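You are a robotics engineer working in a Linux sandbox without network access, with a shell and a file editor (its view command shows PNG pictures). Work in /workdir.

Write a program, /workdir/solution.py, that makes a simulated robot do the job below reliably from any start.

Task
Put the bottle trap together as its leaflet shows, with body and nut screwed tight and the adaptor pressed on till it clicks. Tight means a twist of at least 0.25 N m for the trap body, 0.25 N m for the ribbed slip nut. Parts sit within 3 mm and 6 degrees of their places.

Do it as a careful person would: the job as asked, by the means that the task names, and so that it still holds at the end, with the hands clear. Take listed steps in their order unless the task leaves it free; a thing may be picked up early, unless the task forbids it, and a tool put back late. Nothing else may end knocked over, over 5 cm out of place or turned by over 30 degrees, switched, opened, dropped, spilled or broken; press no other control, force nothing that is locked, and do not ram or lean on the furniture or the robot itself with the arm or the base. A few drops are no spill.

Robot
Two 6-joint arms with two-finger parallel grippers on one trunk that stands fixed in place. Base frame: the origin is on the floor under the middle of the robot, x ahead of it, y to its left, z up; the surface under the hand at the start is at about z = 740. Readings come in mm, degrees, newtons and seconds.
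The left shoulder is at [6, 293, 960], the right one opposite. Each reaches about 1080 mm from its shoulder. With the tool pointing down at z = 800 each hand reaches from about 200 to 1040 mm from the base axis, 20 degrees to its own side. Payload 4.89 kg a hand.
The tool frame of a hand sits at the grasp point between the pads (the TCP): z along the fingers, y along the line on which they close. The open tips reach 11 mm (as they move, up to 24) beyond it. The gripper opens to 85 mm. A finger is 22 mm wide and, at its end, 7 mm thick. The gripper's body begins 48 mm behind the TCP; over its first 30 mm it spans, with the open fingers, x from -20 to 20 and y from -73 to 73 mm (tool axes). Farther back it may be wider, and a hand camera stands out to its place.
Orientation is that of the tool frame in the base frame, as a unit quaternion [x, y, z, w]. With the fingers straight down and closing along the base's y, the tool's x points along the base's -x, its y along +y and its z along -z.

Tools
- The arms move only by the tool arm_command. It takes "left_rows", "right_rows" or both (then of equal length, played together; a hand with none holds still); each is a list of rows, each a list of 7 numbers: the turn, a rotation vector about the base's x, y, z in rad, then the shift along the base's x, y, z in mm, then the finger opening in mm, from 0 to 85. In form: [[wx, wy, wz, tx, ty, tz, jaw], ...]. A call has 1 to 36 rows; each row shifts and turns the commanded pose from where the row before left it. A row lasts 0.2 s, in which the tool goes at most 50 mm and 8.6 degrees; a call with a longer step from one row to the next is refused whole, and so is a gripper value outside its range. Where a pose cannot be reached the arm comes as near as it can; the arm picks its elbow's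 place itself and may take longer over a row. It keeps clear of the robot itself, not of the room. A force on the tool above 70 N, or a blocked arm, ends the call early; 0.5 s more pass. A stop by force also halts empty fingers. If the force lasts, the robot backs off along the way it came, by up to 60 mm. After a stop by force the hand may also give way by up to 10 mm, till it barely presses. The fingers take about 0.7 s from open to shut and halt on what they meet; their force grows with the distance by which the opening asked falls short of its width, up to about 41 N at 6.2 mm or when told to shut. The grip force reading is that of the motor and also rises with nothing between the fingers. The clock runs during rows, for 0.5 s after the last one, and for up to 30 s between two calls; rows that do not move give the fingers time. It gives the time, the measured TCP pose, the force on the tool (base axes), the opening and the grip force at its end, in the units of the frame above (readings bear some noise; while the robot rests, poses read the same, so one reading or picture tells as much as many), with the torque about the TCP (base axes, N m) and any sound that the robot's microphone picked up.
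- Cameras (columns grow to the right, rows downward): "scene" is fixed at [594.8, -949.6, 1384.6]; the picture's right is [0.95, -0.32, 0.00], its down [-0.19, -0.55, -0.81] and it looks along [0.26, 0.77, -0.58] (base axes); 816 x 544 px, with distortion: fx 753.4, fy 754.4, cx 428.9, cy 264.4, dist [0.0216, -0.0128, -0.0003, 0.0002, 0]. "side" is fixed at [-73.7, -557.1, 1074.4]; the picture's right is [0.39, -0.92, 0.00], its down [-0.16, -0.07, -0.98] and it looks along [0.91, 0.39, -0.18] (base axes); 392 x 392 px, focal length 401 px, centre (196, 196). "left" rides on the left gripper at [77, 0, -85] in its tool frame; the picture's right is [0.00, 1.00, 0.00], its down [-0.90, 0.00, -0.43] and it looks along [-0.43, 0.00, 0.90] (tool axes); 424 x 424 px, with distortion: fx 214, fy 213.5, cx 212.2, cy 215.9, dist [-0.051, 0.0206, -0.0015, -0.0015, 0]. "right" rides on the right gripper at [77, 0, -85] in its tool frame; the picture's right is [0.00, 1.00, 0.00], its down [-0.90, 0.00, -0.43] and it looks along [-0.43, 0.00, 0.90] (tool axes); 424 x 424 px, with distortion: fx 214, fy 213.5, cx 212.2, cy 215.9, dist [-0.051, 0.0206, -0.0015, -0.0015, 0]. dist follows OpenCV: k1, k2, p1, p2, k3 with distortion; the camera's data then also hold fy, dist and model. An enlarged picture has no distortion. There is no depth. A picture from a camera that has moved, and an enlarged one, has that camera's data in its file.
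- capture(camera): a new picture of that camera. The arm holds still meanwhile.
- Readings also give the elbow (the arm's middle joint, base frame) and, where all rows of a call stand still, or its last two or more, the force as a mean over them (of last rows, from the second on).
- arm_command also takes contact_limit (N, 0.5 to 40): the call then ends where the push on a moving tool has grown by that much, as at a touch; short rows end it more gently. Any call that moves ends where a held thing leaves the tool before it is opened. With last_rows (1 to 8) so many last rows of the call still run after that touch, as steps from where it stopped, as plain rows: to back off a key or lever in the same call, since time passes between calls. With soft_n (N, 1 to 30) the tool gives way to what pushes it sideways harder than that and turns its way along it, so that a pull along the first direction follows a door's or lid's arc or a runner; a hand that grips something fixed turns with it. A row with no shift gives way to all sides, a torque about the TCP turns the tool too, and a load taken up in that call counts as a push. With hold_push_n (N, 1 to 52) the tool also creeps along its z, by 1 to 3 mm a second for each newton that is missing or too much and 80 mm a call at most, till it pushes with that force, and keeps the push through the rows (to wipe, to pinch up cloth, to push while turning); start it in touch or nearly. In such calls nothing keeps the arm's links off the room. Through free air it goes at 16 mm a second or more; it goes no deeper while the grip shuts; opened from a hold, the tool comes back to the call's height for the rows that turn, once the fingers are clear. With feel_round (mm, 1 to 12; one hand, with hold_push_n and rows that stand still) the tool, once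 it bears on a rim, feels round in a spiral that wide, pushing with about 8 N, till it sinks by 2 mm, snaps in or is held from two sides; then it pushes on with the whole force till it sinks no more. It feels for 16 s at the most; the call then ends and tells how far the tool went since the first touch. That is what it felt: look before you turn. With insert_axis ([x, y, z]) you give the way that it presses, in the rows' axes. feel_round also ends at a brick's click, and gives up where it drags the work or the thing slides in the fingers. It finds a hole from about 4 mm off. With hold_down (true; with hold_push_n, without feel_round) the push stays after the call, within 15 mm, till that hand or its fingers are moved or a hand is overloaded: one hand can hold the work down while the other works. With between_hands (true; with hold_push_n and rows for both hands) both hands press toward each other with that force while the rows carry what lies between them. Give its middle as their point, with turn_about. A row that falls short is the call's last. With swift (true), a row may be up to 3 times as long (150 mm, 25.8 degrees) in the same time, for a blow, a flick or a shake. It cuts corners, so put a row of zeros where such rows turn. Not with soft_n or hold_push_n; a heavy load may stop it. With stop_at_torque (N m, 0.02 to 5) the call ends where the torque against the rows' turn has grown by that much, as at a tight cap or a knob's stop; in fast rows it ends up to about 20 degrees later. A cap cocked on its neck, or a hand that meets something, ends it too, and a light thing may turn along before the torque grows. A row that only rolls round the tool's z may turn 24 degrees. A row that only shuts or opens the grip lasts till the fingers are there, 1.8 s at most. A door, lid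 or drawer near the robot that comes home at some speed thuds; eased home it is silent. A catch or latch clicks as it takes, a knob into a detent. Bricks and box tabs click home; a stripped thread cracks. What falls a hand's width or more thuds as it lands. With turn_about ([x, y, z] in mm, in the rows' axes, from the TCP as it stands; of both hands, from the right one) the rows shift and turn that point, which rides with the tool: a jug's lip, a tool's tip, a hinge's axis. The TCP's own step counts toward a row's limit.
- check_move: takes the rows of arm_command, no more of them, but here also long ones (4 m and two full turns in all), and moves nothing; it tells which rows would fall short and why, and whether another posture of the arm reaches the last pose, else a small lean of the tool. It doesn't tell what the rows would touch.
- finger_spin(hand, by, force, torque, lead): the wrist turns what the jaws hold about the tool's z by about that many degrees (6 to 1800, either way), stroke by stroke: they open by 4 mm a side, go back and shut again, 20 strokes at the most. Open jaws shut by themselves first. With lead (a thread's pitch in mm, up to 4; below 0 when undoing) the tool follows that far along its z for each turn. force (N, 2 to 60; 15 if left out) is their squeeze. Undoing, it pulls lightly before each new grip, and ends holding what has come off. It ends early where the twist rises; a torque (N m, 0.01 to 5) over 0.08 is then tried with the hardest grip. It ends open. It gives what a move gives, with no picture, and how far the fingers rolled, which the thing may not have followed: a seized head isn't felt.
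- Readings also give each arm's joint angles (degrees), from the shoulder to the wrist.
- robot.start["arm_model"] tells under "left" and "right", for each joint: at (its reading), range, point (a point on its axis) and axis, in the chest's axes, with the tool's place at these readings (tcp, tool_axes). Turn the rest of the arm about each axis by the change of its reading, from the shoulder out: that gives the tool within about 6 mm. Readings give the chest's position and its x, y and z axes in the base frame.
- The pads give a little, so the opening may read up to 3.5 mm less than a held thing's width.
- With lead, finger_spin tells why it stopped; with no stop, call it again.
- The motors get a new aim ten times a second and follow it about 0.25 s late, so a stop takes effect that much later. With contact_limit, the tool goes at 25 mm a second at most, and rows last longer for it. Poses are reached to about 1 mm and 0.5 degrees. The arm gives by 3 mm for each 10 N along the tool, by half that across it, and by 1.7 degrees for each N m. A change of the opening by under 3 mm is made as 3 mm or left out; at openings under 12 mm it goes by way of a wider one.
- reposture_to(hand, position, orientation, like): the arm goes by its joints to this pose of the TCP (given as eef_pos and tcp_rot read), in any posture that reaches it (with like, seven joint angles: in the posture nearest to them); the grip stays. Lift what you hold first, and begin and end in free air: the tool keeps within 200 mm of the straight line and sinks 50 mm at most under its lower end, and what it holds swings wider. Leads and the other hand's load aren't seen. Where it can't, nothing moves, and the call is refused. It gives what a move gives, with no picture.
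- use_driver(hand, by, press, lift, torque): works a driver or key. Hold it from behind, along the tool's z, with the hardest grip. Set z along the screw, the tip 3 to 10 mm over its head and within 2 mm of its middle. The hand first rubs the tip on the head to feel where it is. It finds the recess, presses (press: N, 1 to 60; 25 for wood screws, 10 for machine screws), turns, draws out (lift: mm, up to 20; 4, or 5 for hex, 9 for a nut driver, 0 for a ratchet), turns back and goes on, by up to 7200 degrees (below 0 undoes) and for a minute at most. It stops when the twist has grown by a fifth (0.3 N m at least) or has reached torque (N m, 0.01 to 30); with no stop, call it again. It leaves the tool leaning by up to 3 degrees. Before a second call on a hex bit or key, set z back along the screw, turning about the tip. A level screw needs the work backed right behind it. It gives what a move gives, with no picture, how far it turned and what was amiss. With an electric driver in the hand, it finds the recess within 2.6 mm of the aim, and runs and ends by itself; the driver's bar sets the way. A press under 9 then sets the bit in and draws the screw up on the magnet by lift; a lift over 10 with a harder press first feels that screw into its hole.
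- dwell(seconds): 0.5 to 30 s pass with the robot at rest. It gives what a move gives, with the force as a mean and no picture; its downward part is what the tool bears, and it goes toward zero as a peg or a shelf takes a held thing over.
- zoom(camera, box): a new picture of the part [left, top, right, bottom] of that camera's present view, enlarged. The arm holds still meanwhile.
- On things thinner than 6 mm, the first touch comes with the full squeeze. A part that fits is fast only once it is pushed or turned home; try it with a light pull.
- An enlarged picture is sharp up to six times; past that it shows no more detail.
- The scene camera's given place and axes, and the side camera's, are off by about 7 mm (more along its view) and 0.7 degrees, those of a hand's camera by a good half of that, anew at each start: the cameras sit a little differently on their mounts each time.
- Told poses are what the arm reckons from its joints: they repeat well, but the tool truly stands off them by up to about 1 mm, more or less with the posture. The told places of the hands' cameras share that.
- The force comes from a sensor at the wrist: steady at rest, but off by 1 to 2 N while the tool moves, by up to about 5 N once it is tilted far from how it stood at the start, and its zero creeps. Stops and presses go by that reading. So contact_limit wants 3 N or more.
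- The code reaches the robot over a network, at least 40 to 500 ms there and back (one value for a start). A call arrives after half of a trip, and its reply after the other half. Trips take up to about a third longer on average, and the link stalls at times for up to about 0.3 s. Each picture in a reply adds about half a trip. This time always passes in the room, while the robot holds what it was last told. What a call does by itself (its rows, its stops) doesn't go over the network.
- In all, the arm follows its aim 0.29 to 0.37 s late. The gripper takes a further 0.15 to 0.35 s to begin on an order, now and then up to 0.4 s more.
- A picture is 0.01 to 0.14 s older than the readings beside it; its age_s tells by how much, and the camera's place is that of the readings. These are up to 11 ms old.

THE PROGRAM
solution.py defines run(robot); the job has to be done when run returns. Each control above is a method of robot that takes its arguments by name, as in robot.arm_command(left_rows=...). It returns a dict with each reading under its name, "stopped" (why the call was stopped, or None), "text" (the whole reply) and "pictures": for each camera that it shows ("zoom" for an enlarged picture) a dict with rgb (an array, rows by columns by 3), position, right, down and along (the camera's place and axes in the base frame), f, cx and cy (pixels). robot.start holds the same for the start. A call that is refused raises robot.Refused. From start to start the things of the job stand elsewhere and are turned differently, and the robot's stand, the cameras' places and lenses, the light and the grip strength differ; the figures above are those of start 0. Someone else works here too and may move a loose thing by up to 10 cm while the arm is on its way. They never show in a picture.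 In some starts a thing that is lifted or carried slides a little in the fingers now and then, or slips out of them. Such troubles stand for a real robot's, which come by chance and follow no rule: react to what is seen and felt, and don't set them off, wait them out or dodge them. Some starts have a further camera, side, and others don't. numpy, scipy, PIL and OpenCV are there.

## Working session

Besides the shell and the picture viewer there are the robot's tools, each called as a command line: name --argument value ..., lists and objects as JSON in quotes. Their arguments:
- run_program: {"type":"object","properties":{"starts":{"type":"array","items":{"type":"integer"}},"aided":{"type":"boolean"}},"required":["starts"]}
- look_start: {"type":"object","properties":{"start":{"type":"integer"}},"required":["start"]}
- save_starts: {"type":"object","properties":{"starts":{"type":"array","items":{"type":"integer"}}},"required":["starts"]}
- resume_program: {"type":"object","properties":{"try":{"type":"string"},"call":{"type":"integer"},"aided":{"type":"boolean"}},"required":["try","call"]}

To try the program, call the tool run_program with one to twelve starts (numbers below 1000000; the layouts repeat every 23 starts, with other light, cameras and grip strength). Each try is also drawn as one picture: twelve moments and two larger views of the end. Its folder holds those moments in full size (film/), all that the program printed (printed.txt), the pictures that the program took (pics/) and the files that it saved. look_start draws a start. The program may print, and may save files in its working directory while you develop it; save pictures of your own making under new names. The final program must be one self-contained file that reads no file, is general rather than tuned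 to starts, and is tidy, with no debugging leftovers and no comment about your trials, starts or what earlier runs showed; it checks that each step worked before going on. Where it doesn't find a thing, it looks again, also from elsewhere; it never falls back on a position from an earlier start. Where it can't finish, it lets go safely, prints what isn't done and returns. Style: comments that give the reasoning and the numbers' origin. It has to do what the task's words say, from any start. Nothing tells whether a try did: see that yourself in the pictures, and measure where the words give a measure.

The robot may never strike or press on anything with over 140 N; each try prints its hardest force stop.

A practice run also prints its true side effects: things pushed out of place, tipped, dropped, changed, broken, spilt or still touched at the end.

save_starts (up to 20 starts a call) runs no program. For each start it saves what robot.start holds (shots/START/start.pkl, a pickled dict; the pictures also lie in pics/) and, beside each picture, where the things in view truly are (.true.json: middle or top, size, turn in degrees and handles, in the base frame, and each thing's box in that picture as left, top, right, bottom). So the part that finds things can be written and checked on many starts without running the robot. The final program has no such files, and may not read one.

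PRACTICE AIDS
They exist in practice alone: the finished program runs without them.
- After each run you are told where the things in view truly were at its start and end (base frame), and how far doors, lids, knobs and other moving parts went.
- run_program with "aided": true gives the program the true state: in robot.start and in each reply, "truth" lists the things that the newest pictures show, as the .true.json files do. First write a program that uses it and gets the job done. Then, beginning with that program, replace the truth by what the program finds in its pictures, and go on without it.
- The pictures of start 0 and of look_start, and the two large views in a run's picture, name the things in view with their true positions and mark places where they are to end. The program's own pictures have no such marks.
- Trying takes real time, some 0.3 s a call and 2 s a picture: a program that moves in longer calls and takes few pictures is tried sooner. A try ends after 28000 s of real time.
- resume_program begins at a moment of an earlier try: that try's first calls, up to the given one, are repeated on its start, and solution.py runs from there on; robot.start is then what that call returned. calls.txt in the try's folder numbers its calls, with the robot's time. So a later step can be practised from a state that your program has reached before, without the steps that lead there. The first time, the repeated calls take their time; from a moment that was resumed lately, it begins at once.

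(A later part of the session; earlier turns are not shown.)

```bash
cd /workdir && sed -n 420,900p solution.py
```

```text
    far = length(frame.at(solid.height / 2) - picture.camera.p)
    inside = solid.hides(frame.into(picture.camera.out(2 * far * rays)), frame.into(picture.camera.p))
    near = cv2.dilate(inside.reshape(len(ticks[0]), -1).astype(np.uint8), np.ones((7, 7), np.uint8)).ravel() > 0
    near[near] = in_sight(picture, picture.camera.out(far * rays[near]), others)
    inside = inside[near]
    if min(inside.sum(), (~inside).sum()) < 20:
        return 0.0
    red, green, blue = sample(picture.log, pixels[near])[:, 0].T
    # The parts are neutral, blue or deep green, on a red mat and a pale green table.
    tint = green - (red + blue) / 2
    neutral = (green - red > -0.19) & (np.abs(tint) < 0.09)
    light = green - np.median(green[~inside])
    tests = {
        "white": neutral & (light > -0.3),
        "grey": neutral & (light > -0.7) & (light < 0.9),
        "black": (light < np.where(neutral, 0.1, -0.4)) & (tint < 0.2) & (blue < red + 0.1),
        "green": tint > 0.27,
        "blue": (blue > red) & (blue > green)}
    like = np.any([tests[shape.colour] for shape, _ in solid.pieces], axis=0)
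    return like[inside].mean() * (1 - like[~inside].mean())


class Sighting:
    """A solid's placement, refined from a guess till its edges lie on the picture's.

    play says how far it may be from the guess: three shifts and three turns, in the base's
    axes and about the point of its axis at the height pivot. The support is the share of its
    edges that the picture bears out; the merit also goes by its colour, unless the edges leave no doubt.
    """

    SEEDS = np.vstack([np.zeros(6), np.random.default_rng(0).normal(size=(80, 6))])

    def __init__(self, picture, solid, guess, play, others=(), pivot=0.0, within=3.0):
        self.picture, self.solid, self.frame, self.others = picture, solid, guess, others
        self.support = self.colour = self.merit = self.evidence = 0.0
        stiffness = np.diag(1 / np.r_[play[:3], np.radians(play[3:])] ** 2)
        moved = np.zeros(6)
        for reach in sorted({max(within, 3.0), 3.0, 1.2, 0.5}, reverse=True):
            points, pixels, normals = picture.trace(solid, self.frame, 2.5)
            shown = in_sight(picture, points, others)
            self.shown = shown.mean()
            if shown.sum() < 20:
                return
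            points, pixels, normals = points[shown], pixels[shown], normals[shown]
            centre = self.frame.at(pivot)
            scale = picture.scale(points.mean(axis=0))
            motions = [*np.eye(3), *(np.cross(axis, points - centre) for axis in np.eye(3))]
            effect = np.stack([((picture.pixels(points + 1e-4 * m) - pixels) * normals).sum(axis=1) / 1e-4
                               for m in motions], axis=1)
            # Edges count as matched within the model's error, the pixels' and that of working linearly.
            tolerance = np.hypot(0.45, scale * (0.1 + 0.1 * reach))
            change = self.best_change(pixels, normals, effect, max(reach * scale, 1.5), tolerance, stiffness, moved)
            moved += change
            R = rotation(change[3:]) @ self.frame.R
            self.frame = Frame(centre + change[:3] - pivot * R[:, 2], R)
        self.colour = colour_match(picture, solid, self.frame, others)
        # Up to 0.3 of the edges can match by chance, so what is mostly hidden counts for less.
        self.evidence = (self.support - 0.3) * len(points)
        self.merit = self.support * max(self.colour, self.support - 0.15) * min(1.0, self.shown / 0.6)

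    def nearest_edges(self, pixels, normals, offsets, blur):
        """For each offset along each normal: where the nearest edge is, and how clear (0 to 1)."""
        dx, dy, _, grain = self.picture.slope(blur)
        dx, dy = (sample(d, pixels[:, None] + offsets[:, None] * normals[:, None]) for d in (dx, dy))
        nx, ny = normals[:, None, :1], normals[:, None, 1:]
        across, along = length(dx * nx + dy * ny), length(dy * nx - dx * ny)
        before, after = np.roll(across, 1, axis=1), np.roll(across, -1, axis=1)
        peak = (across > before) & (across >= after) & (across > 2 * along) & (across > 2 * grain)
        peak[:, [0, -1]] = False
        place = offsets + 0.5 * (offsets[1] - offsets[0]) * (after - before) / (2 * across - before - after + 1e-9)
        place = np.where(peak, place, 1e3)
        index = np.arange(len(offsets))
        left = np.maximum.accumulate(np.where(peak, index, 0), axis=1)
        right = np.minimum.accumulate(np.where(peak, index, index[-1])[:, ::-1], axis=1)[:, ::-1]
        rows = np.arange(len(pixels))[:, None]
        nearest = np.where(np.abs(place[rows, left] - offsets) < np.abs(place[rows, right] - offsets), left, right)
        clear = across ** 2 / (across ** 2 + (3 * grain + 0.003) ** 2)
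        return place[rows, nearest], clear[rows, nearest]

    def best_change(self, pixels, normals, effect, reach, tolerance, stiffness, moved):
        """Chamfers put like edges 1 mm apart, so the match is run from many seeds and the best kept."""
        step = max(0.5, tolerance / 3)
        offsets = span(1.5 * reach + 2, step)
        edge, clear = self.nearest_edges(pixels, normals, offsets, 0.8 * tolerance)
        rows = np.arange(len(pixels))
        scatter = np.linalg.inv(effect.T @ effect * 12 / (len(pixels) * reach ** 2) + stiffness)
        changes = self.SEEDS @ np.linalg.cholesky(scatter).T
        # Neighbouring points share their errors: about ten count as one measurement.
        worth = 0.1 / tolerance ** 2
        products = (effect[:, :, None] * effect[:, None, :]).reshape(-1, 36)
        for width in tolerance * np.array([3, 2, 2, 1.5, 1, 1, 1]):
            shifts = changes @ effect.T
            bins = np.rint((shifts - offsets[0]) / step).astype(int).clip(0, len(offsets) - 1)
            match = 1 / (1 + ((edge[rows, bins] - shifts) / width) ** 2)
            weights = worth * clear[rows, bins] * match ** 2
            normal = (weights @ products).reshape(-1, 6, 6)
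            pull = (weights * edge[rows, bins]) @ effect - stiffness @ moved
            changes = np.linalg.solve(normal + stiffness, pull[..., None])[..., 0]
        support = (clear[rows, bins] * match).sum(axis=1)
        best = np.argmax(0.1 * support - ((changes + moved) ** 2 @ stiffness).sum(axis=1))
        self.support = support[best] / len(pixels)
        return changes[best]


def search(picture, solid, places, play, others=(), turns=(Frame(),), count=20, step=2.0, pivot=0.0):
    """Sightings of a solid at the given places and turns, the most convincing first."""
    found = []
    for guess in candidates(picture, solid.core, turns, places, step, count):
        if count < 5 or colour_match(picture, solid.core, guess, others) > 0.15:
            found.append(Sighting(picture, solid.core, guess, play, others, pivot, 1.5 * step))
    found.sort(key=lambda sighting: -sighting.merit)
    found = [a for k, a in enumerate(found) if all(length(a.frame.p - b.frame.p) > 20 for b in found[:k])][:3]
    if solid.core is not solid:
        # The round core was found first; the outlet may point any way from it.
        for k, core in enumerate(found):
            spins = [Frame(R=core.frame.R @ about("z", spin)) for spin in range(0, 360, 5)]
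            scores = [resemblance(picture, solid, spin.R, core.frame.p[None], 3.0, np.sum)[0] for spin in spins]
            found[k] = Sighting(picture, solid, spins[np.argmax(scores)] + core.frame.p, play, others, pivot)
    return sorted(found, key=lambda sighting: -sighting.merit)


# ---------------------------------------------------------------------------
# The arm
# ---------------------------------------------------------------------------

ROLL_LIMIT = 166.0  # the last joint's range is 175 either way
LIMB_RADIUS = 58.0  # of the joints' housings
BEAM_EDGE = np.array([165.0, 797.0])  # x and z of the upper front edge of the beam that bears the arms
CAMERA_TIP = (100, 16, -78)  # its housing's outer corner, in the tool's frame
CAMERA_OUT = 77.0  # how far its lens is from the tool's axis
SHUT = 1.2  # an opening below this has nothing in it
PAD_GIVE = 3.5  # by how much the opening may read off a held thing's width
STIFFNESS = 1.9  # N for each mm by which the aim lies beyond what the tool bears on


def tip_depth(gap):
    """How far the fingertips reach past the TCP: they swing on links 57 mm long."""
    return 11 + 57.15 * (np.sqrt(1 - ((gap / 2 - 5) / 57.15) ** 2) - 0.755)


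def hand_boxes(gap):
    """The hand as boxes in (x, |y|, z) of the tool frame: their low and high corners.

    The first three are the finger, then come the gripper's body, the wrist, its cable box and the camera.
    """
    y, tip = gap / 2, tip_depth(gap)
    boxes = np.array([
        [(-11, y, tip - 5), (11, y + 9, tip)],
        [(-11, y, tip - 40), (11, y + 14.5, tip - 5)],
        [(-20, y, -48), (20, min(73, y + 42), tip - 38)],
        [(-20, -1, -78), (20, min(73, y + 56), -48)],
        [(-30, -1, -103), (30, 50, -67)],
        [(-42, -1, -190), (42, 42, -103)],
        [(-58, -1, -170), (-35, 22, -92)],
        [(35, -1, -128), CAMERA_TIP]], float)
    return boxes[:, 0], boxes[:, 1]


class Hand:
    """A hand as something that is in the way or in the view, like a Solid."""

    radius, reach, height = 0.0, 220.0, 0.0

    def __init__(self, gap):
        self.low, self.high = hand_boxes(gap)
        half = np.vstack([grid(*(np.linspace(a, b, int((b - a) / 14) + 2) for a, b in zip(low, high)))
                          for low, high in zip(self.low, self.high)])
        self.skin = np.vstack([half, half * [1, -1, 1]])

    def hides(self, points, eye):
        apart = length(eye - eye.clip(self.low, self.high)) > 18  # A camera doesn't see its own housing.
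        hidden = np.zeros(len(points), bool)
        for mirror in ([1, 1, 1], [1, -1, 1]):
            a, b = ((corner[apart, None] - eye * mirror) / ((points - eye) * mirror + 1e-9)
                    for corner in (self.low - 0.8, self.high + 0.8))
            hidden |= (np.minimum(a, b).max(axis=2).clip(0) < np.maximum(a, b).min(axis=2).clip(None, 1)).any(axis=0)
        return hidden


class Arm:
    """One arm: its kinematics, its moves and its camera."""

    def __init__(self, robot, side):
        self.robot, self.side, self.readings, self.zero = robot, side, {}, 0.0
        self.note(robot.start)
        self.opening = min(85.0, self.gap)
        model = robot.start["arm_model"][side]
        joints = np.vstack([model["point"], model["tcp"]]) + robot.start["chest position"]
        hinge = np.array(model["axis"][1])
        self.base = joints[0]
        # The shoulder, elbow and wrist lie in parallel planes, each offset from the base's axis.
        self.offsets = (joints[2:6] - self.base) @ hinge
        self.upper, self.fore = length(np.cross(joints[3:5] - joints[2:4], hinge))
        self.knuckle = length(np.cross(joints[7] - joints[5], self.pose.z))
        self.hand = (joints[7] - joints[5]) @ self.pose.z
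        self.lens = Picture(robot.start["pictures"][side])
        self.mount = self.pose.inverse() @ self.lens.camera

    def note(self, reply):
        prefix = self.side + "_"
        self.readings.update({key[len(prefix):]: value for key, value in reply.items() if key.startswith(prefix)})
        self.pose = Frame(self.readings["eef_pos"], Rotation.from_quat(self.readings["tcp_rot"]).as_matrix())
        self.gap = self.readings["finger_gap"]
        self.flipped = self.readings["joint angles"][5] < 0
        self.push = self.readings["force"][2] - self.zero
        return reply

    # Kinematics

    def plane(self, p, z):
        """For a TCP and tool axis: the wrist's centre, the hinge axis and the last link's direction."""
        wrist = p - self.hand * z
        out = wrist - self.base
        bearing = np.arctan2(out[1], out[0]) - np.arcsin(np.clip(self.offsets[3] / length(out[:2]), -1, 1))
        hinge = np.array([-np.sin(bearing), np.cos(bearing), 0])
        return wrist, hinge, unit(np.cross(z, hinge)) * (-1 if self.flipped else 1)

    def roll(self, pose):
        """The last joint's angle, anticlockwise as seen from behind the hand."""
        link = self.plane(pose.p, pose.z)[2]
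        return heading([-link @ pose.x, -link @ pose.y])

    def turn_to(self, pose):
        return abs(self.roll(pose) - self.roll(self.pose))

    def posed(self, p, roll, z=-UP):
        link = self.plane(np.asarray(p, float), z)[2]
        return Frame(p, np.column_stack([-link, np.cross(link, z), z]) @ about("z", -roll))

    def limbs(self, pose):
        """Points along the arm's links, elbow up; None if the pose is out of reach."""
        wrist, hinge, link = self.plane(pose.p, pose.z)
        knuckle = wrist - self.knuckle * link
        chord = knuckle - self.offsets[3] * hinge - self.base
        far = length(chord)
        # The last 8 mm of the reach take the elbow's last 16 degrees, where it steers badly.
        if not 200 < far < self.upper + self.fore - 8 or abs(self.roll(pose)) > ROLL_LIMIT + 3:
            return None
        along = (far ** 2 + self.upper ** 2 - self.fore ** 2) / (2 * far)
        elbow = (along * chord + np.sqrt(self.upper ** 2 - along ** 2) * np.cross(chord, hinge)) / far
        upper_arm = self.base + self.offsets[0] * hinge + np.linspace(0 * elbow, elbow, 6)
        forearm = self.base + self.offsets[1] * hinge + np.linspace(elbow, chord, 6)
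        return np.vstack([upper_arm, forearm, knuckle, wrist])

    def turned_over(self):
        """The arm as it would stand with its wrist flipped: pointing outward, in the free air ahead of the chest."""
        arm, p = copy(self), np.array([400.0, 0.0, TABLE + 260])
        if not arm.flipped:
            arm.flipped = True
            arm.pose = arm.posed(p, 0, unit(unit((p - arm.base) * [1, 1, 0]) - 0.3 * UP))
        return arm

    def between(self, a, b, step=35.0, turn=7.5):
        """Poses from a to b. Going by the last joint's angle keeps off its end stop."""
        rolls, tilt = (self.roll(a), self.roll(b)), angle(a.z, b.z)
        count = max(1, int(np.ceil(max(length(b.p - a.p) / step, np.hypot(rolls[1] - rolls[0], tilt) / turn))))
        while True:
            poses = [a] + [self.posed(a.p + s * (b.p - a.p), rolls[0] + s * (rolls[1] - rolls[0]),
                                      rotation(np.radians(s * tilt) * unit(np.cross(a.z, b.z))) @ a.z)
                           for s in np.arange(1, count + 1) / count]
            if min(np.sum(m.R * n.R) for m, n in zip(poses, poses[1:])) > 1 + 2 * np.cos(np.radians(turn + 0.5)):
                return poses[1:]
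            count += 1 + count // 10

    # Moves

    def play(self, rows, **options):
        """Run rows of a turn and a shift; tells why they were stopped, if they were."""
        for k in range(0, len(rows), 36):
            batch = [[*map(float, row), float(self.opening)] for row in rows[k:k + 36]]
            self.reply = self.note(self.robot.arm_command(**{self.side + "_rows": batch}, **options))
            if self.reply["stopped"]:
                return self.reply["stopped"]
            if "out of reach" in self.reply["text"]:
                raise Setback("the arm could not reach a pose")
        return None

    def follow(self, poses, **options):
        poses = [self.pose, *poses]
        return self.play([np.r_[Rotation.from_matrix(b.R @ a.R.T).as_rotvec(), b.p - a.p]
                          for a, b in zip(poses, poses[1:] + poses[-1:])], **options)

    def move(self, *stations, step=35.0, turn=7.5):
        legs = zip([self.pose, *stations], stations)
        stopped = stations and self.follow([pose for a, b in legs for pose in self.between(a, b, step, turn)])
        if stopped:
            raise Setback(stopped)

    def flip_wrist(self):
        """Turn the wrist over, so that its last link stands above a level hand rather than below."""
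        pose, angles = self.turned_over().pose, self.readings["joint angles"]
        self.note(self.robot.reposture_to(hand=self.side, position=pose.p.tolist(), like=[*angles[:4], 0, -90, 0],
                                          orientation=Rotation.from_matrix(pose.R).as_quat().tolist()))

    def settle(self, pose):
        """Make up for what a move fell short by. The joints stick and slip by half a millimetre."""
        for _ in range(2):
            miss = pose.p - self.pose.p
            if length(miss) > 0.7:
                self.shift(0.7 * miss)

    def feel(self, pose, step=4.0, limit=5.0):
        """Go toward a pose till something is touched; tells whether it was."""
        stopped = self.follow(self.between(self.pose, pose, step), contact_limit=limit)
        if stopped and "left the tool" in stopped:
            raise Setback(stopped)
        return bool(stopped)

    def shift(self, by, step=4.0):
        """Shift the arm's aim, which under a load lies beyond the measured pose."""
        count = int(length(by) / step) + 1
        return self.play([np.r_[0, 0, 0, by / count]] * count + [np.zeros(6)])

    def ease(self):
        """Take the push off. The aim stays where it is put, so the hand would drop as it opens."""
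        if self.push > 2:
            self.shift(UP * (self.push - 1) / STIFFNESS, step=8.0)

    def tare(self):
        """Take the present readings for no load, since the sensor's zero creeps."""
        self.zero, self.push = self.readings["force"][2], 0.0

    def rest(self):
        self.play(np.zeros((3, 6)))

    def fingers(self, opening):
        if opening != self.opening:
            self.opening = opening
            self.rest()

    # The hand's camera

    def picture(self, points=None):
        """The camera's whole view, or an enlarged picture of the part that holds the points."""
        if points is None:
            reply = self.robot.capture(camera=self.side)
        else:
            self.lens.camera = self.pose @ self.mount
            reply = self.robot.zoom(camera=self.side, box=self.lens.box(points))
        pose, hand, eye = self.pose, Hand(self.gap), self.mount.p
        return Picture(reply["pictures"][self.side if points is None else "zoom"], pose @ self.mount,
                       lambda points: hand.hides(pose.into(points), eye))

    def calibrate(self, groups):
        """Correct the camera's mount till each group of sightings shows one place on the table; gives those."""
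        sightings = [(k, s) for k, group in enumerate(groups) for s in group]
        poses = [s.picture.camera @ self.mount.inverse() for _, s in sightings]
        # A sighting is good to half a pixel across the view and, going by size, to 1 % along it.
        rays = [s.frame.p - s.picture.camera.p for _, s in sightings]
        scatters = [(0.1 + 0.5 / s.picture.scale(s.frame.p)) ** 2 * np.eye(3) + 0.01 ** 2 * np.outer(ray, ray)
                    for (_, s), ray in zip(sightings, rays)]
        weights = np.linalg.inv(np.linalg.cholesky(scatters))

        def mount(x):
            return self.mount @ Frame(x[:3], rotation(np.radians(x[3:6])))

        def misfit(x):
            places = x[6:].reshape(-1, 2)
            errors = [weight @ ((pose @ mount(x)).out(s.picture.camera.into(s.frame.p)) - [*places[k], TABLE])
                      for (k, s), pose, weight in zip(sightings, poses, weights)]
            # The mount as given is off by no more than some 8 mm and half a degree.
            return np.r_[np.ravel(errors), x[:3] / 8.0, x[3:6] / 0.5]

        x = np.r_[np.zeros(6), np.ravel([group[0].frame.p[:2] for group in groups])]
        for loss in ("soft_l1", "cauchy"):
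            x = least_squares(misfit, x, loss=loss).x
        self.mount = mount(x)
        return x[6:].reshape(-1, 2)


# ---------------------------------------------------------------------------
# The workplace
# ---------------------------------------------------------------------------

# Measured from the middle of the red mat, with x toward the leaflet and y toward the wall.
MAT_HALF = np.array([184.0, 166.0])
TABLE_FROM, TABLE_TO = np.array([-215.0, -188.0]), np.array([250.0, 232.0])
WALL_Y = 244.0
TRAY_CORNER = np.array([-180.0, -210.0, 22.0])  # the nearest top corner of the linen tray beside the table
LEAFLET_FOOT, LEAFLET_TOP = np.array([250.0, 0.0, 0.0]), np.array([404.0, 0.0, 255.0])


def find_mat(pictures):
    """The mat's frame and how well it shows, from its red edge against the green table."""
    cell = 4.0
    xs, ys = np.arange(150, 1300, cell), np.arange(-850, 850, cell)
    points = grid(xs, ys, [TABLE])
    slopes = np.zeros((len(xs), len(ys), 2), np.float32)
    for picture in pictures:
        redness = sample(cv2.GaussianBlur(picture.log, (0, 0), 1.0) @ np.float32([1, -2, 1]),
                         picture.pixels(points).reshape(len(xs), len(ys), 2))
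        slope = np.stack(np.gradient(cv2.GaussianBlur(redness, (0, 0), 1.5)), axis=2)
        # The edge gives about 0.1 a cell; stronger colours must not count for more.
        slopes += slope / (length(slope)[..., None] + 0.05) * picture.shows(points).reshape(len(xs), -1, 1)
    ticks = span(length(MAT_HALF) + 10, cell)
    best = (-np.inf, None)
    for yaw in range(-90, 90):
        R = about("z", yaw)
        inside = (MAT_HALF - np.abs(grid(ticks, ticks) @ R[:2, :2])).min(axis=1).reshape(len(ticks), -1)
        pattern = np.stack(np.gradient(np.clip(inside / cell + 0.5, 0, 1)), axis=2).astype(np.float32)
        scores = cv2.matchTemplate(slopes, pattern / length(pattern).sum(), cv2.TM_CCORR)
        i, j = np.unravel_index(scores.argmax(), scores.shape)
        mat = Frame((xs[i] - ticks[0], ys[j] - ticks[0], TABLE), R)
        # The wall and the leaflet are on the two sides that face away from the robot.
        if (mat.into(np.zeros(3))[:2] < 0).all() and scores[i, j] > best[0]:
            best = (scores[i, j], mat)
    return best


STANDING = np.array([9, 9, 0.5, 0.3, 0.3, 5])  # play of a thing that stands on the table
LYING = np.array([9, 9, 1, 3, 3, 8])  # and of one that has toppled
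# A height clear of all loose things, wherever somebody may have put them meanwhile.
SKYLINE = TABLE + TUBE.height + 14
MOST_LEAN = 61  # of the hand, before its wrist comes too close to the table
SLACK = 2.0  # of a planned margin, this much may be lost by the time that the hand is there
LEANS = range(0, MOST_LEAN, 8)


class Bench:
    """The table with what stands on it."""

    def __init__(self, mat, things=(), hands=()):
        self.mat, self.things, self.hands = mat, dict(things), list(hands)

    def others(self, *solids):
        return [(solid, frame) for solid, frame in self.things.items() if solid not in solids] + self.hands

    def places(self, step):
        return self.mat.out(grid(*(np.arange(a, b, step) for a, b in zip(TABLE_FROM, TABLE_TO - 10)), [0]))

    def sightings(self, picture, solid, play, toppled):
        yield from search(picture, solid, self.places(2.0), play, self.others())
        if toppled and solid not in RINGS:
            middle, lying = solid.height / 2, solid.resting(solid.lying())
            turns = [Frame(R=about("z", yaw)) @ (lying + -lying.at(middle) * [1, 1, 0]) for yaw in range(0, 360, 10)]
            yield from search(picture, solid, self.places(4.0), LYING, self.others(), turns, step=4.0, pivot=middle)
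            yield from search(picture, solid, self.places(2.0), play, self.others(), [solid.resting(about("x", 180))])

    def survey(self, pictures, solids, play=STANDING, toppled=True):
        """Look for solids all over the table, enter those that are found and give their sightings."""
        claims = []
        for solid in solids:
            seen = [s for picture in pictures for s in self.sightings(picture, solid, play, toppled)]
            for sighting in seen:
                group = [s for s in seen
                         if length(s.frame.p - sighting.frame.p) < 20 and s.frame.z @ sighting.frame.z > 0.9]
                # A part that has fallen mostly still stands, and hardly ever on its head.
                likelihood = 0.8 if sighting.frame.lies else 1.0 if sighting.frame.tilt < 90 else 0.6
                claims.append((likelihood * length([s.merit for s in group]), max(group, key=lambda s: s.merit), group))
        groups = []
        # One part's circles can pass for another's, so each place goes to its strongest claim.
        for merit, best, group in sorted(claims, key=lambda claim: -claim[0]):
            middle = best.frame.at(best.solid.height / 2)
            taken = any(length((frame.at(solid.height / 2) - middle)[:2]) < solid.radius + best.solid.radius - 12
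                        for solid, frame in self.others())
            if merit > 0.2 and best.solid not in self.things and not taken:
                self.things[best.solid] = best.frame
                groups.append(group)
        return groups

    def track(self, picture, solid, within=6.0, play=STANDING):
        """The best sighting of a thing close to where it is entered, if there is any."""
        frame, others = self.things[solid], self.others(solid)
        places = grid(frame.p[0] + span(within, 2.0), frame.p[1] + span(within, 2.0), [TABLE])
        play, pivot = (LYING, solid.height / 2) if frame.lies else (play, 0.0)
        return next(iter(search(picture, solid, places, play, others, [solid.resting(frame.R)], 2, pivot=pivot)), None)

    def review(self, picture, solids):
        """Bring those things that a picture shows up to date, and strike out those that are gone."""
        confirmed = []
        for solid in solids:
            shown = in_sight(picture, picture.trace(solid, self.things[solid], 6.0)[0], self.others(solid)).mean()
            seen = self.track(picture, solid) if shown > 0.3 else None
            # Chance matches make up 0.3 at the most; just above that, nothing is decided.
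            evidence = seen.merit + seen.support if seen else 0.0
            if evidence > 0.4 and seen.merit > 0.1:
                self.things[solid] = seen.frame
                confirmed.append(solid)
            elif evidence < 0.33 and shown > 0.75:
                del self.things[solid]
        return confirmed
```

```bash
cd /workdir && sed -n 900,1340p solution.py
```

```text
        return confirmed

    def room(self, points):
        """How far points are from the wall and from the leaflet, which leans back on a stand."""
        local = self.mat.into(points)
        face = np.cross(unit(LEAFLET_TOP - LEAFLET_FOOT), [0, 1, 0])
        leaflet = np.maximum((local - LEAFLET_FOOT) @ face, local[..., 2] - LEAFLET_TOP[2])
        return np.minimum(WALL_Y - local[..., 1], leaflet)

    def off_table(self, points):
        """How far points are above the table or beyond its near edge, and clear of the tray."""
        local = self.mat.into(points)
        tray = ((local - TRAY_CORNER) * [-1, 1, 1]).max(axis=-1)
        return np.minimum(tray, np.maximum(local[..., 2], TABLE_FROM[0] - 12 - local[..., 0]))

    def clearance(self, arm, pose, gap, target=None, load=None, passing=False):
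        """The room to spare round the arm, the hand and its load; below zero, the pose won't do.

        The fingers may touch the target. Margins: 12 mm to the room, which is known from the
        mat to about 6 mm, and 4 mm to the things, which are known to 2 mm. In passing, when
        the arm lags behind its aim, that is 12 mm too, and nothing may get between the fingers.
        """
        limbs = arm.limbs(pose)
        if limbs is None:
            return -np.inf
        (low, high), margin = hand_boxes(gap), 12 if passing else 4
        if passing:
            low[:, 1] = -1
        corners = low[:, None] + (high - low)[:, None] * grid([0, 1], [1], [0, 1])
        corners = pose.out(np.concatenate([corners, corners * [1, -1, 1]], axis=1))
        spare = [self.room(limbs).min() - LIMB_RADIUS - 12, self.off_table(limbs).min() - LIMB_RADIUS - 12,
                 self.room(corners[2:]).min() - 12, self.off_table(corners[2:]).min() - 6,
                 self.room(corners[:2]).min() - 3]
        if load is not None:
            spare.append(self.room(pose.out(load)).min() + 2)
        for solid, frame in self.others():
            if min(spare) < -SLACK:
                break
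            points = frame.out(solid.skin)
            local = pose.into(points)
            folded = np.column_stack([local[:, 0], np.abs(local[:, 1]), local[:, 2]])[:, None]
            first = 3 if solid is target else 0
            spare.append(length(folded - folded.clip(low[first:], high[first:])).min() - margin)
            spare.append(length(points[::5, None] - limbs[-4:]).min() - LIMB_RADIUS - 8)
            if load is not None and solid is not target:
                spare.append(length(local[::2, None] - load[::3]).min() - margin - 2)
        return min(spare)

    def spare(self, arm, stations, *hand, **options):
        """The least clearance on the way through some stations."""
        least = np.inf
        for a, b in zip(stations, stations[1:]):
            for pose in arm.between(a, b, 25.0, 15.0)[::-1]:
                least = min(least, self.clearance(arm, pose, *hand, **options))
                if least < -SLACK:
                    return least
        return least

    def approach(self, solid, pose):
        """The pose from which to look before gripping: back along the fingers, past the part and the skyline."""
        frame = self.things[solid]
        near = pose + pose.z * (pose.into(frame.out(solid.skin))[:, 2].min() - tip_depth(0) - 6)
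        rise = max(20.0, SKYLINE - near.at(tip_depth(0))[2])
        return near + pose.z * rise / min(pose.z[2], -0.7)

    def best_pose(self, arm, solid, grip, leans=LEANS):
        """The handiest pose of the tool for a grip, at the first of the leans that allows any."""
        frame = self.things[solid]
        uppermost = heading(UP @ frame.R) if frame.lies else 0.0
        for lean in leans:
            options = []
            # The camera has to stay off the table also when the part is stood up.
            sides = [a for a in {lean, -lean} if lean > MOST_LEAN or grip.pose(0, a).out(CAMERA_TIP)[2] > 11]
            for spin, signed in grid(uppermost + np.arange(0, 360, 15), sides):
                pose = frame @ grip.pose(spin, signed)
                tips = pose.out(grid([-11, 11], np.array([-1, 1]) * (grip.loose / 2 + 7), [tip_depth(grip.width)]))
                lift = max(0.0, TABLE + 1.2 - tips[:, 2].min())
                # On a lying part, most spins put the hand or a finger into the table.
                if angle(pose.z, -UP) > MOST_LEAN - 3 or lift * -pose.z[2] > 4.5:
                    continue
                pose += lift * UP
                spare = self.clearance(arm, pose, grip.loose, solid)
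                if spare >= 0 and abs(arm.roll(pose)) < ROLL_LIMIT - 6:
                    spare = min(spare, self.spare(arm, [pose, self.approach(solid, pose)], grip.loose, solid))
                    if spare >= 0:
                        # Fingers that close level count most, then room, then a short turn of the wrist.
                        options.append((150 * abs(pose.y[2]) - min(spare, 20) + arm.turn_to(pose) / 20, pose))
            if options:
                return cheapest(options)
        return None

    def handle(self, arm, solid):
        """A grip to move a thing by, with the tool's pose; if it can be, one that lets it be stood upright."""
        for grip, leans in ((CARRYING[solid], [*LEANS, 88, 76, 66]), (BY_THE_FOOT.get(solid), range(92, 141, 8))):
            pose = grip and self.best_pose(arm, solid, grip, leans)
            if pose:
                return grip, pose
        return None


# ---------------------------------------------------------------------------
# Handling
# ---------------------------------------------------------------------------

class Handler:
    """Finds things on the bench, picks them up and sets them down."""

    def __init__(self, robot):
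        self.robot = robot
        self.scene = Picture(robot.start["pictures"]["scene"])
        self.bench = Bench(find_mat([Picture(robot.start["pictures"][name]) for name in ("scene", "left", "right")])[1])
        self.things = self.bench.things
        self.arm, self.helper = sorted((Arm(robot, side) for side in ("left", "right")),
                                       key=lambda arm: length(arm.base - self.bench.mat.p))
        self.expected = list(PARTS)  # what should be somewhere on the table
        self.reserved = []  # places to be kept free, each with its radius
        self.held = self.grip = self.in_hand = None

    # Getting about

    @property
    def load(self):
        return self.in_hand.out(self.held.skin) if self.held else None

    @property
    def trap(self):
        return self.expected[0]

    @property
    def loose(self):
        return [solid for solid in self.things if solid is not self.trap or not self.bench.hands]

    @property
    def headroom(self):
        return max(SKYLINE, TABLE + self.trap.height + 14)

    @property
    def ceiling(self):
        """A height clear of everything, the helper's camera too."""
        return max(self.headroom, TABLE + 175)

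    def home(self, roll, height):
        """A pose over the mat, drawn a little away from the leaflet and the wall."""
        return self.arm.posed([*self.bench.mat.out([-50, -30, 0])[:2], height], roll)

    def spare(self, stations, gap, target=None, passing=False):
        return self.bench.spare(self.arm, stations, gap, target, self.load, passing)

    def level(self, pose):
        """The height of the lowest point of the fingertips and the load."""
        tips = grid([-11, 11], [0], [tip_depth(self.arm.gap if self.held else 0)])
        return pose.out(np.vstack([tips, self.load]) if self.held else tips)[:, 2].min()

    def levelled(self, pose, height, way=UP):
        return pose + way * (height - self.level(pose)) / max(way[2], 0.3)

    def climb(self, pose, height, gap):
        """Stations from a pose toward a height: straight up, back along the fingers, or drawing in as well."""
        stations = [pose]
        inward, homeward = (unit((p - pose.p) * [1, 1, 0]) for p in (self.home(0, 0).p, self.arm.base))
        for stage in (SKYLINE, height):
            start = stations[-1]
            if self.level(start) < stage - SLACK:
                ends = [self.levelled(start, stage, way)
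                        for way in (UP, -pose.z, UP + 0.5 * inward, UP + 1.2 * inward, UP + homeward)]
                stations += cheapest([(-min(0, self.spare([start, end], gap)), [end]) for end in ends] + [(SLACK, [])])
        return stations

    def high_way(self, goal, gap):
        """Stations up, across above the skyline, and down; over the trap or by the table's middle if need be."""
        arm = self.arm
        for height in (np.clip(max(self.level(arm.pose), self.level(goal)), SKYLINE, self.ceiling), self.ceiling):
            up, down = self.climb(arm.pose, height, arm.gap), self.climb(goal, height, gap)[::-1]
            middles = [self.levelled(self.home(arm.roll(end), TABLE), height) for end in (up[-1], down[0])]
            for via in ([], middles[:1], middles[1:], middles):
                if self.spare([up[-1], *via, down[0]], min(gap, arm.gap), passing=True) >= -SLACK:
                    return up[1:], [*via, down[0]], down[1:]
        raise Setback("the arm has no clear way")

    def travel(self, goal, opening=None):
        """Take the empty hand to a pose and an opening."""
        arm = self.arm
        opening = opening or arm.opening
        up, across, down = self.high_way(goal, opening)
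        arm.move(*up)
        arm.fingers(min(opening, arm.opening))
        arm.move(*across)
        arm.fingers(opening)
        arm.move(*down)

    def carry(self, goal):
        """Take the load to a pose as one does with a slippery thing: slowly, and no higher than need be."""
        arm = self.arm
        stations, height = [arm.pose], self.level(arm.pose)
        for pose in arm.between(arm.pose, self.levelled(goal, height), 14.0, 7.0):
            while (height < self.ceiling
                   and self.spare([self.levelled(pose, height)] * 2, arm.gap, passing=True) < -SLACK):
                height += 12
                stations.append(stations[-1] + 12 * UP)
            stations.append(self.levelled(pose, height))
        if self.spare([*stations, goal], arm.gap) < -SLACK:
            stations = sum(self.high_way(goal, arm.gap), [])
        arm.move(*stations, goal, step=16.0)

    def withdraw(self):
        """Back the hand out along its fingers till it is above what it has let go, or its load is off the trap."""
        arm = self.arm
        over_trap = self.trap in self.things and length((arm.pose.p - self.things[self.trap].p)[:2]) < 50
        rise = (self.headroom if over_trap else TABLE if self.held else SKYLINE) - self.level(arm.pose)
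        for way in (-arm.pose.z, unit(UP + 0.3 * unit((arm.base - arm.pose.p) * [1, 1, 0]))):
            goal = arm.pose + way * rise / max(way[2], 0.5)
            if rise > 1 and arm.limbs(goal) is not None:
                return arm.move(goal, step=10.0 if self.held else 25.0)

    # Finding things

    def overviews(self, height, rolls):
        for roll in rolls:
            self.travel(self.home(roll, height), 85.0)
            yield self.arm.picture()

    def settle_in(self):
        """Park the helper, find the parts and calibrate the hand's camera on them."""
        arm, helper, bench = self.arm, self.helper, self.bench
        high = TABLE + 360  # above the leaflet
        helper.move(helper.pose + UP * (high - helper.pose.p[2]), helper.posed([330, 0.36 * helper.base[1], high], 0))
        arm.move(self.home(0, TABLE + 215))  # This leads away from the wall, however close to it the arm stands.
        pictures = list(self.overviews(TABLE + 215, (0, -110, 110)))
        bench.mat = find_mat(pictures)[1]
        afloat = STANDING + [0, 0, 9, 0, 0, 0]  # The camera's height is not yet known either.
        self.things.clear()
        groups = bench.survey(pictures, self.expected, afloat, toppled=False)
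        # Close views of one part from three sides fix the camera across its view, and
        # the parallax between those from aside and from right above fixes it along the view.
        for solid in sorted(self.things, key=lambda solid: length(self.things[solid].p - self.home(0, TABLE).p)):
            close = []
            for roll, back in ((120, 0), (120, CAMERA_OUT), (0, CAMERA_OUT), (0, -25), (-120, 0), (-120, CAMERA_OUT)):
                pose = arm.posed([*self.things[solid].p[:2], SKYLINE + tip_depth(0)], roll)
                pose += -back * pose.x
                if bench.clearance(arm, pose, arm.gap) < 0:
                    continue
                self.travel(pose)
                seen = bench.track(arm.picture(surround(solid, self.things[solid], 10)), solid, 20.0, afloat)
                if not seen or seen.merit < 0.2:
                    break
                close.append(seen)
            if len(close) >= 4:
                for group, place in zip(groups, arm.calibrate(groups + [close])):
                    self.things[group[0].solid] = Frame([*place, TABLE], self.things[group[0].solid].R)
                return
        raise Setback("no part shows well enough to calibrate the hand's camera")

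    def lost(self):
        return [solid for solid in self.expected if solid not in self.things and solid is not self.held]

    def further_views(self):
        """From high over the mat, then from the scene camera, whose place the mat corrects, then all round."""
        yield from self.overviews(TABLE + 270, [np.clip(self.arm.roll(self.arm.pose), -120, 120)])
        self.scene.camera += self.bench.mat.p - find_mat([self.scene])[1].p
        box = self.scene.box(self.bench.places(50.0) + 30 * UP)
        yield Picture(self.robot.zoom(camera="scene", box=box)["pictures"]["zoom"], self.scene.camera)
        yield from self.overviews(TABLE + 240, (-150, -50, 50, 150))

    def find_lost(self):
        """Look from more and more places for whatever is not where it was."""
        pictures = []
        for picture in self.further_views() if self.lost() else ():
            pictures.append(picture)
            self.bench.survey(pictures[-2:], self.lost())
            if not self.lost():
                break

    def glance(self, target):
        """Make sure that the target and the other things in the hand camera's view are where they were."""
        picture = self.arm.picture()
        confirmed = self.bench.review(picture, self.loose)
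        if target not in confirmed:
            self.things.pop(target, None)
        self.bench.survey([picture], self.lost())
        if target not in confirmed or self.lost():
            raise Setback("something has been moved")

    def where(self, solid):
        if solid not in self.things:
            self.find_lost()
        if solid not in self.things:
            raise Setback(f"the {solid.name} is nowhere to be seen")
        return self.things[solid]

    # Picking up

    def inspect(self, solid):
        """Make sure in an enlarged picture which end of a part is which, as it may have fallen."""
        frame = self.things[solid]
        picture = self.arm.picture(surround(solid, frame, 10))
        found = [(0.0, frame)]
        for guess, odds in ((frame, 1.15), (frame @ Frame(solid.height * UP, about("x", 180)), 1.0)):
            self.things[solid] = guess
            seen = self.bench.track(picture, solid, 4.0)
            found += [(-odds * seen.evidence, seen.frame)] if seen else []
        self.things[solid] = cheapest(found)
        if self.things[solid].z @ frame.z < 0:
            raise Setback(f"the {solid.name} is the other way round")

    def pick(self, solid, grip, pose):
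        """Lift a thing, after a look from close by whether all is still where it was."""
        arm, planned = self.arm, self.things[solid]
        self.travel(self.bench.approach(solid, pose), grip.loose)
        self.glance(solid)
        if solid not in RINGS:
            self.inspect(solid)
        seen, at = self.things[solid], planned.at(grip.low)
        turn = about("z", heading(seen.z) - heading(planned.z) if planned.lies else 0)
        pose = Frame([*seen.at(grip.low)[:2], at[2]], turn) @ (pose + -at)
        if self.spare([arm.pose, pose], grip.loose, solid) < -SLACK:
            raise Setback(f"the way to the {solid.name} is not clear")
        if arm.feel(pose) and length(arm.pose.p - pose.p) > 2:
            del self.things[solid]
            raise Setback(f"the fingers met something on their way to the {solid.name}")
        arm.settle(pose)
        arm.fingers(grip.tight)
        self.held, self.grip, self.in_hand = solid, grip, arm.pose.inverse() @ self.things.pop(solid)
        if abs(arm.gap - grip.width) > PAD_GIVE or arm.gap < SHUT:
            self.lose()
        # High enough for the fingertips to pass over the part, should it slip out.
        arm.move(arm.pose + (grip.high - grip.low + 6) * UP, step=5.0)

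    def check_hold(self):
        if self.arm.gap < max(SHUT, self.grip.width - 5):
            self.lose()

    def lose(self):
        """Open the fingers, which may still pinch an edge of what has slipped."""
        solid = self.held
        self.let_go()
        raise Setback(f"the {solid.name} is not in the fingers")

    def measure_held(self):
        """See how the load sits in the fingers, in which it may have slid or swivelled; tells if it showed."""
        self.check_hold()
        tool, solid, grip = self.arm.pose, self.held, self.grip
        if grip.offset:  # A pinched ring is out of shape, so its size doesn't tell its distance.
            return False
        frame, pivot = tool @ self.in_hand, (grip.low + grip.high) / 2
        picture = self.arm.picture(surround(solid, frame, 8))
        swivels = [rotation(np.radians(a) * tool.y) @ frame.R for a in span(24, 4.0)]
        places = frame.at(pivot) + grid(span(8, 1.5), span(2, 1.5), np.arange(-4.5, 13, 1.5)) @ tool.R.T
        found = search(picture, solid, places, np.array([3, 3, 3, 5, 5, 5]), turns=[
            Frame(-pivot * R[:, 2], R) for R in swivels], count=3, step=1.5, pivot=pivot)
        unmoved = Sighting(picture, solid, frame, np.array([1, 1, 1, 2, 2, 5]), pivot=pivot)
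        seen = max(found + [unmoved], key=lambda sighting: sighting.support + 0.04 * (sighting is unmoved))
        if seen.support > 0.35:
            self.in_hand = tool.inverse() @ seen.frame
        elif grip.inside:  # Only the picture tells of a ring, which is too soft to halt the fingers.
            self.lose()
        return seen.support > 0.35

    # Setting down

    def holding_at(self, point, spin=0.0, height=0.0):
        """The tool's pose with the load upright and the point of its axis at that height in a place."""
        tool = self.arm.pose
        R = about("z", spin) @ swing(tool.R @ self.in_hand.z, UP) @ tool.R
        return Frame(point - R @ self.in_hand.at(height), R)

    def resting_on(self, spot, tilt, spin=0.0):
        """The tool's pose with the load on a spot of the table, its axis tilted so far from upright."""
        R = self.holding_at(spot, spin).R
        R = rotation(np.radians(tilt) * unit(np.cross(R[:, 2], -UP))) @ R
        return self.levelled(Frame(spot - R @ self.in_hand.at(self.held.height / 2), R), TABLE)

    def let_go(self):
        self.arm.fingers(self.grip.loose)
        self.held = None

    def workable(self, p):
        """Whether the hand can turn right round over a place, from a ring's height to the finished trap's."""
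        local = self.bench.mat.into(p)[:2]
        return ((local > TABLE_FROM + 28).all() and self.bench.room(p + 200 * UP) > 118 and self.bench.room(p) > 50
                and all(Bench(self.bench.mat).clearance(self.arm, self.arm.posed(p + height * UP, 0), 60) >= 0
                        for height in (25, 120, 260)))

    def free_spots(self, shunned=()):
        """Workable places for the load, the best first: roomy, and then close to where it is."""
        spots = np.array([p for p in self.bench.places(20.0) if self.workable(p)])
        taken = [(frame.at(solid.height / 2), solid.reach) for solid, frame in self.things.items()]
        taken += [*self.reserved, *shunned]
        room = np.min([length((spots - p)[:, :2]) - reach for p, reach in taken], axis=0) - self.held.reach
        order = np.argsort(length(spots - self.arm.pose.p) / 10 - room.clip(None, 45))
        return spots[order[room[order] > 8]]

    def landing(self, spots, tilt):
        """The first spot on which the load can be left so that a next grip stands it upright, and the tool's pose."""
        arm, bench, solid = self.arm, self.bench, self.held
        for spot in spots:
            poses = [self.resting_on(spot, tilt, spin) for spin in range(0, 360, 20)]
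            poses.sort(key=lambda pose: arm.turn_to(pose) + 2 * angle(pose.z, arm.pose.z))
            for pose in poses:
                after = Bench(bench.mat, {**self.things, solid: pose @ self.in_hand}, bench.hands)
                if (self.spare([pose + 100 * UP, pose, pose + -100 * pose.z], self.grip.loose) >= 3
                        and (not tilt or after.best_pose(arm, solid, CARRYING[solid]))):
                    return spot, pose
        raise Setback(f"there is no place to set the {solid.name} down")

    def set_down(self, spots):
        """Stand the load upright, or lay it on its side if it is held so that the hand would meet the table."""
        arm, solid = self.arm, self.held
        self.measure_held()
        tilt = 0.0 if angle(self.in_hand.z, -UP) < MOST_LEAN else Frame(R=solid.lying()).tilt
        spot, pose = self.landing(spots, tilt)
        self.carry(pose + 12 * UP)
        self.measure_held()
        pose = self.resting_on(spot, tilt)
        arm.move(pose + 6 * UP)
        arm.feel(pose + -3 * UP, step=2.0)
        place = (arm.pose @ self.in_hand).p
        self.things[solid] = solid.resting(pose.R @ self.in_hand.R) + [*place[:2], TABLE]
        self.let_go()
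        self.withdraw()

    def empty_hand(self):
        """Set down what is held, unless it turns out to be lost, and go clear."""
        try:
            if self.held:
                self.arm.rest()
                self.check_hold()
                self.withdraw()
                self.set_down(self.free_spots())
        except Setback:
            if self.held:
                raise
        self.withdraw()

    def rehome(self, solid, spots=None):
        """Move a thing to a free spot; if it cannot be got at, move a neighbour that is in the way instead."""
        place = self.where(solid).p
        neighbours = sorted(self.loose, key=lambda thing: length(self.things[thing].p - place))
        cleared = Bench(self.bench.mat, self.things, self.bench.hands)
        for thing in neighbours[:4]:
            if thing is not solid:
                del cleared.things[thing]
```

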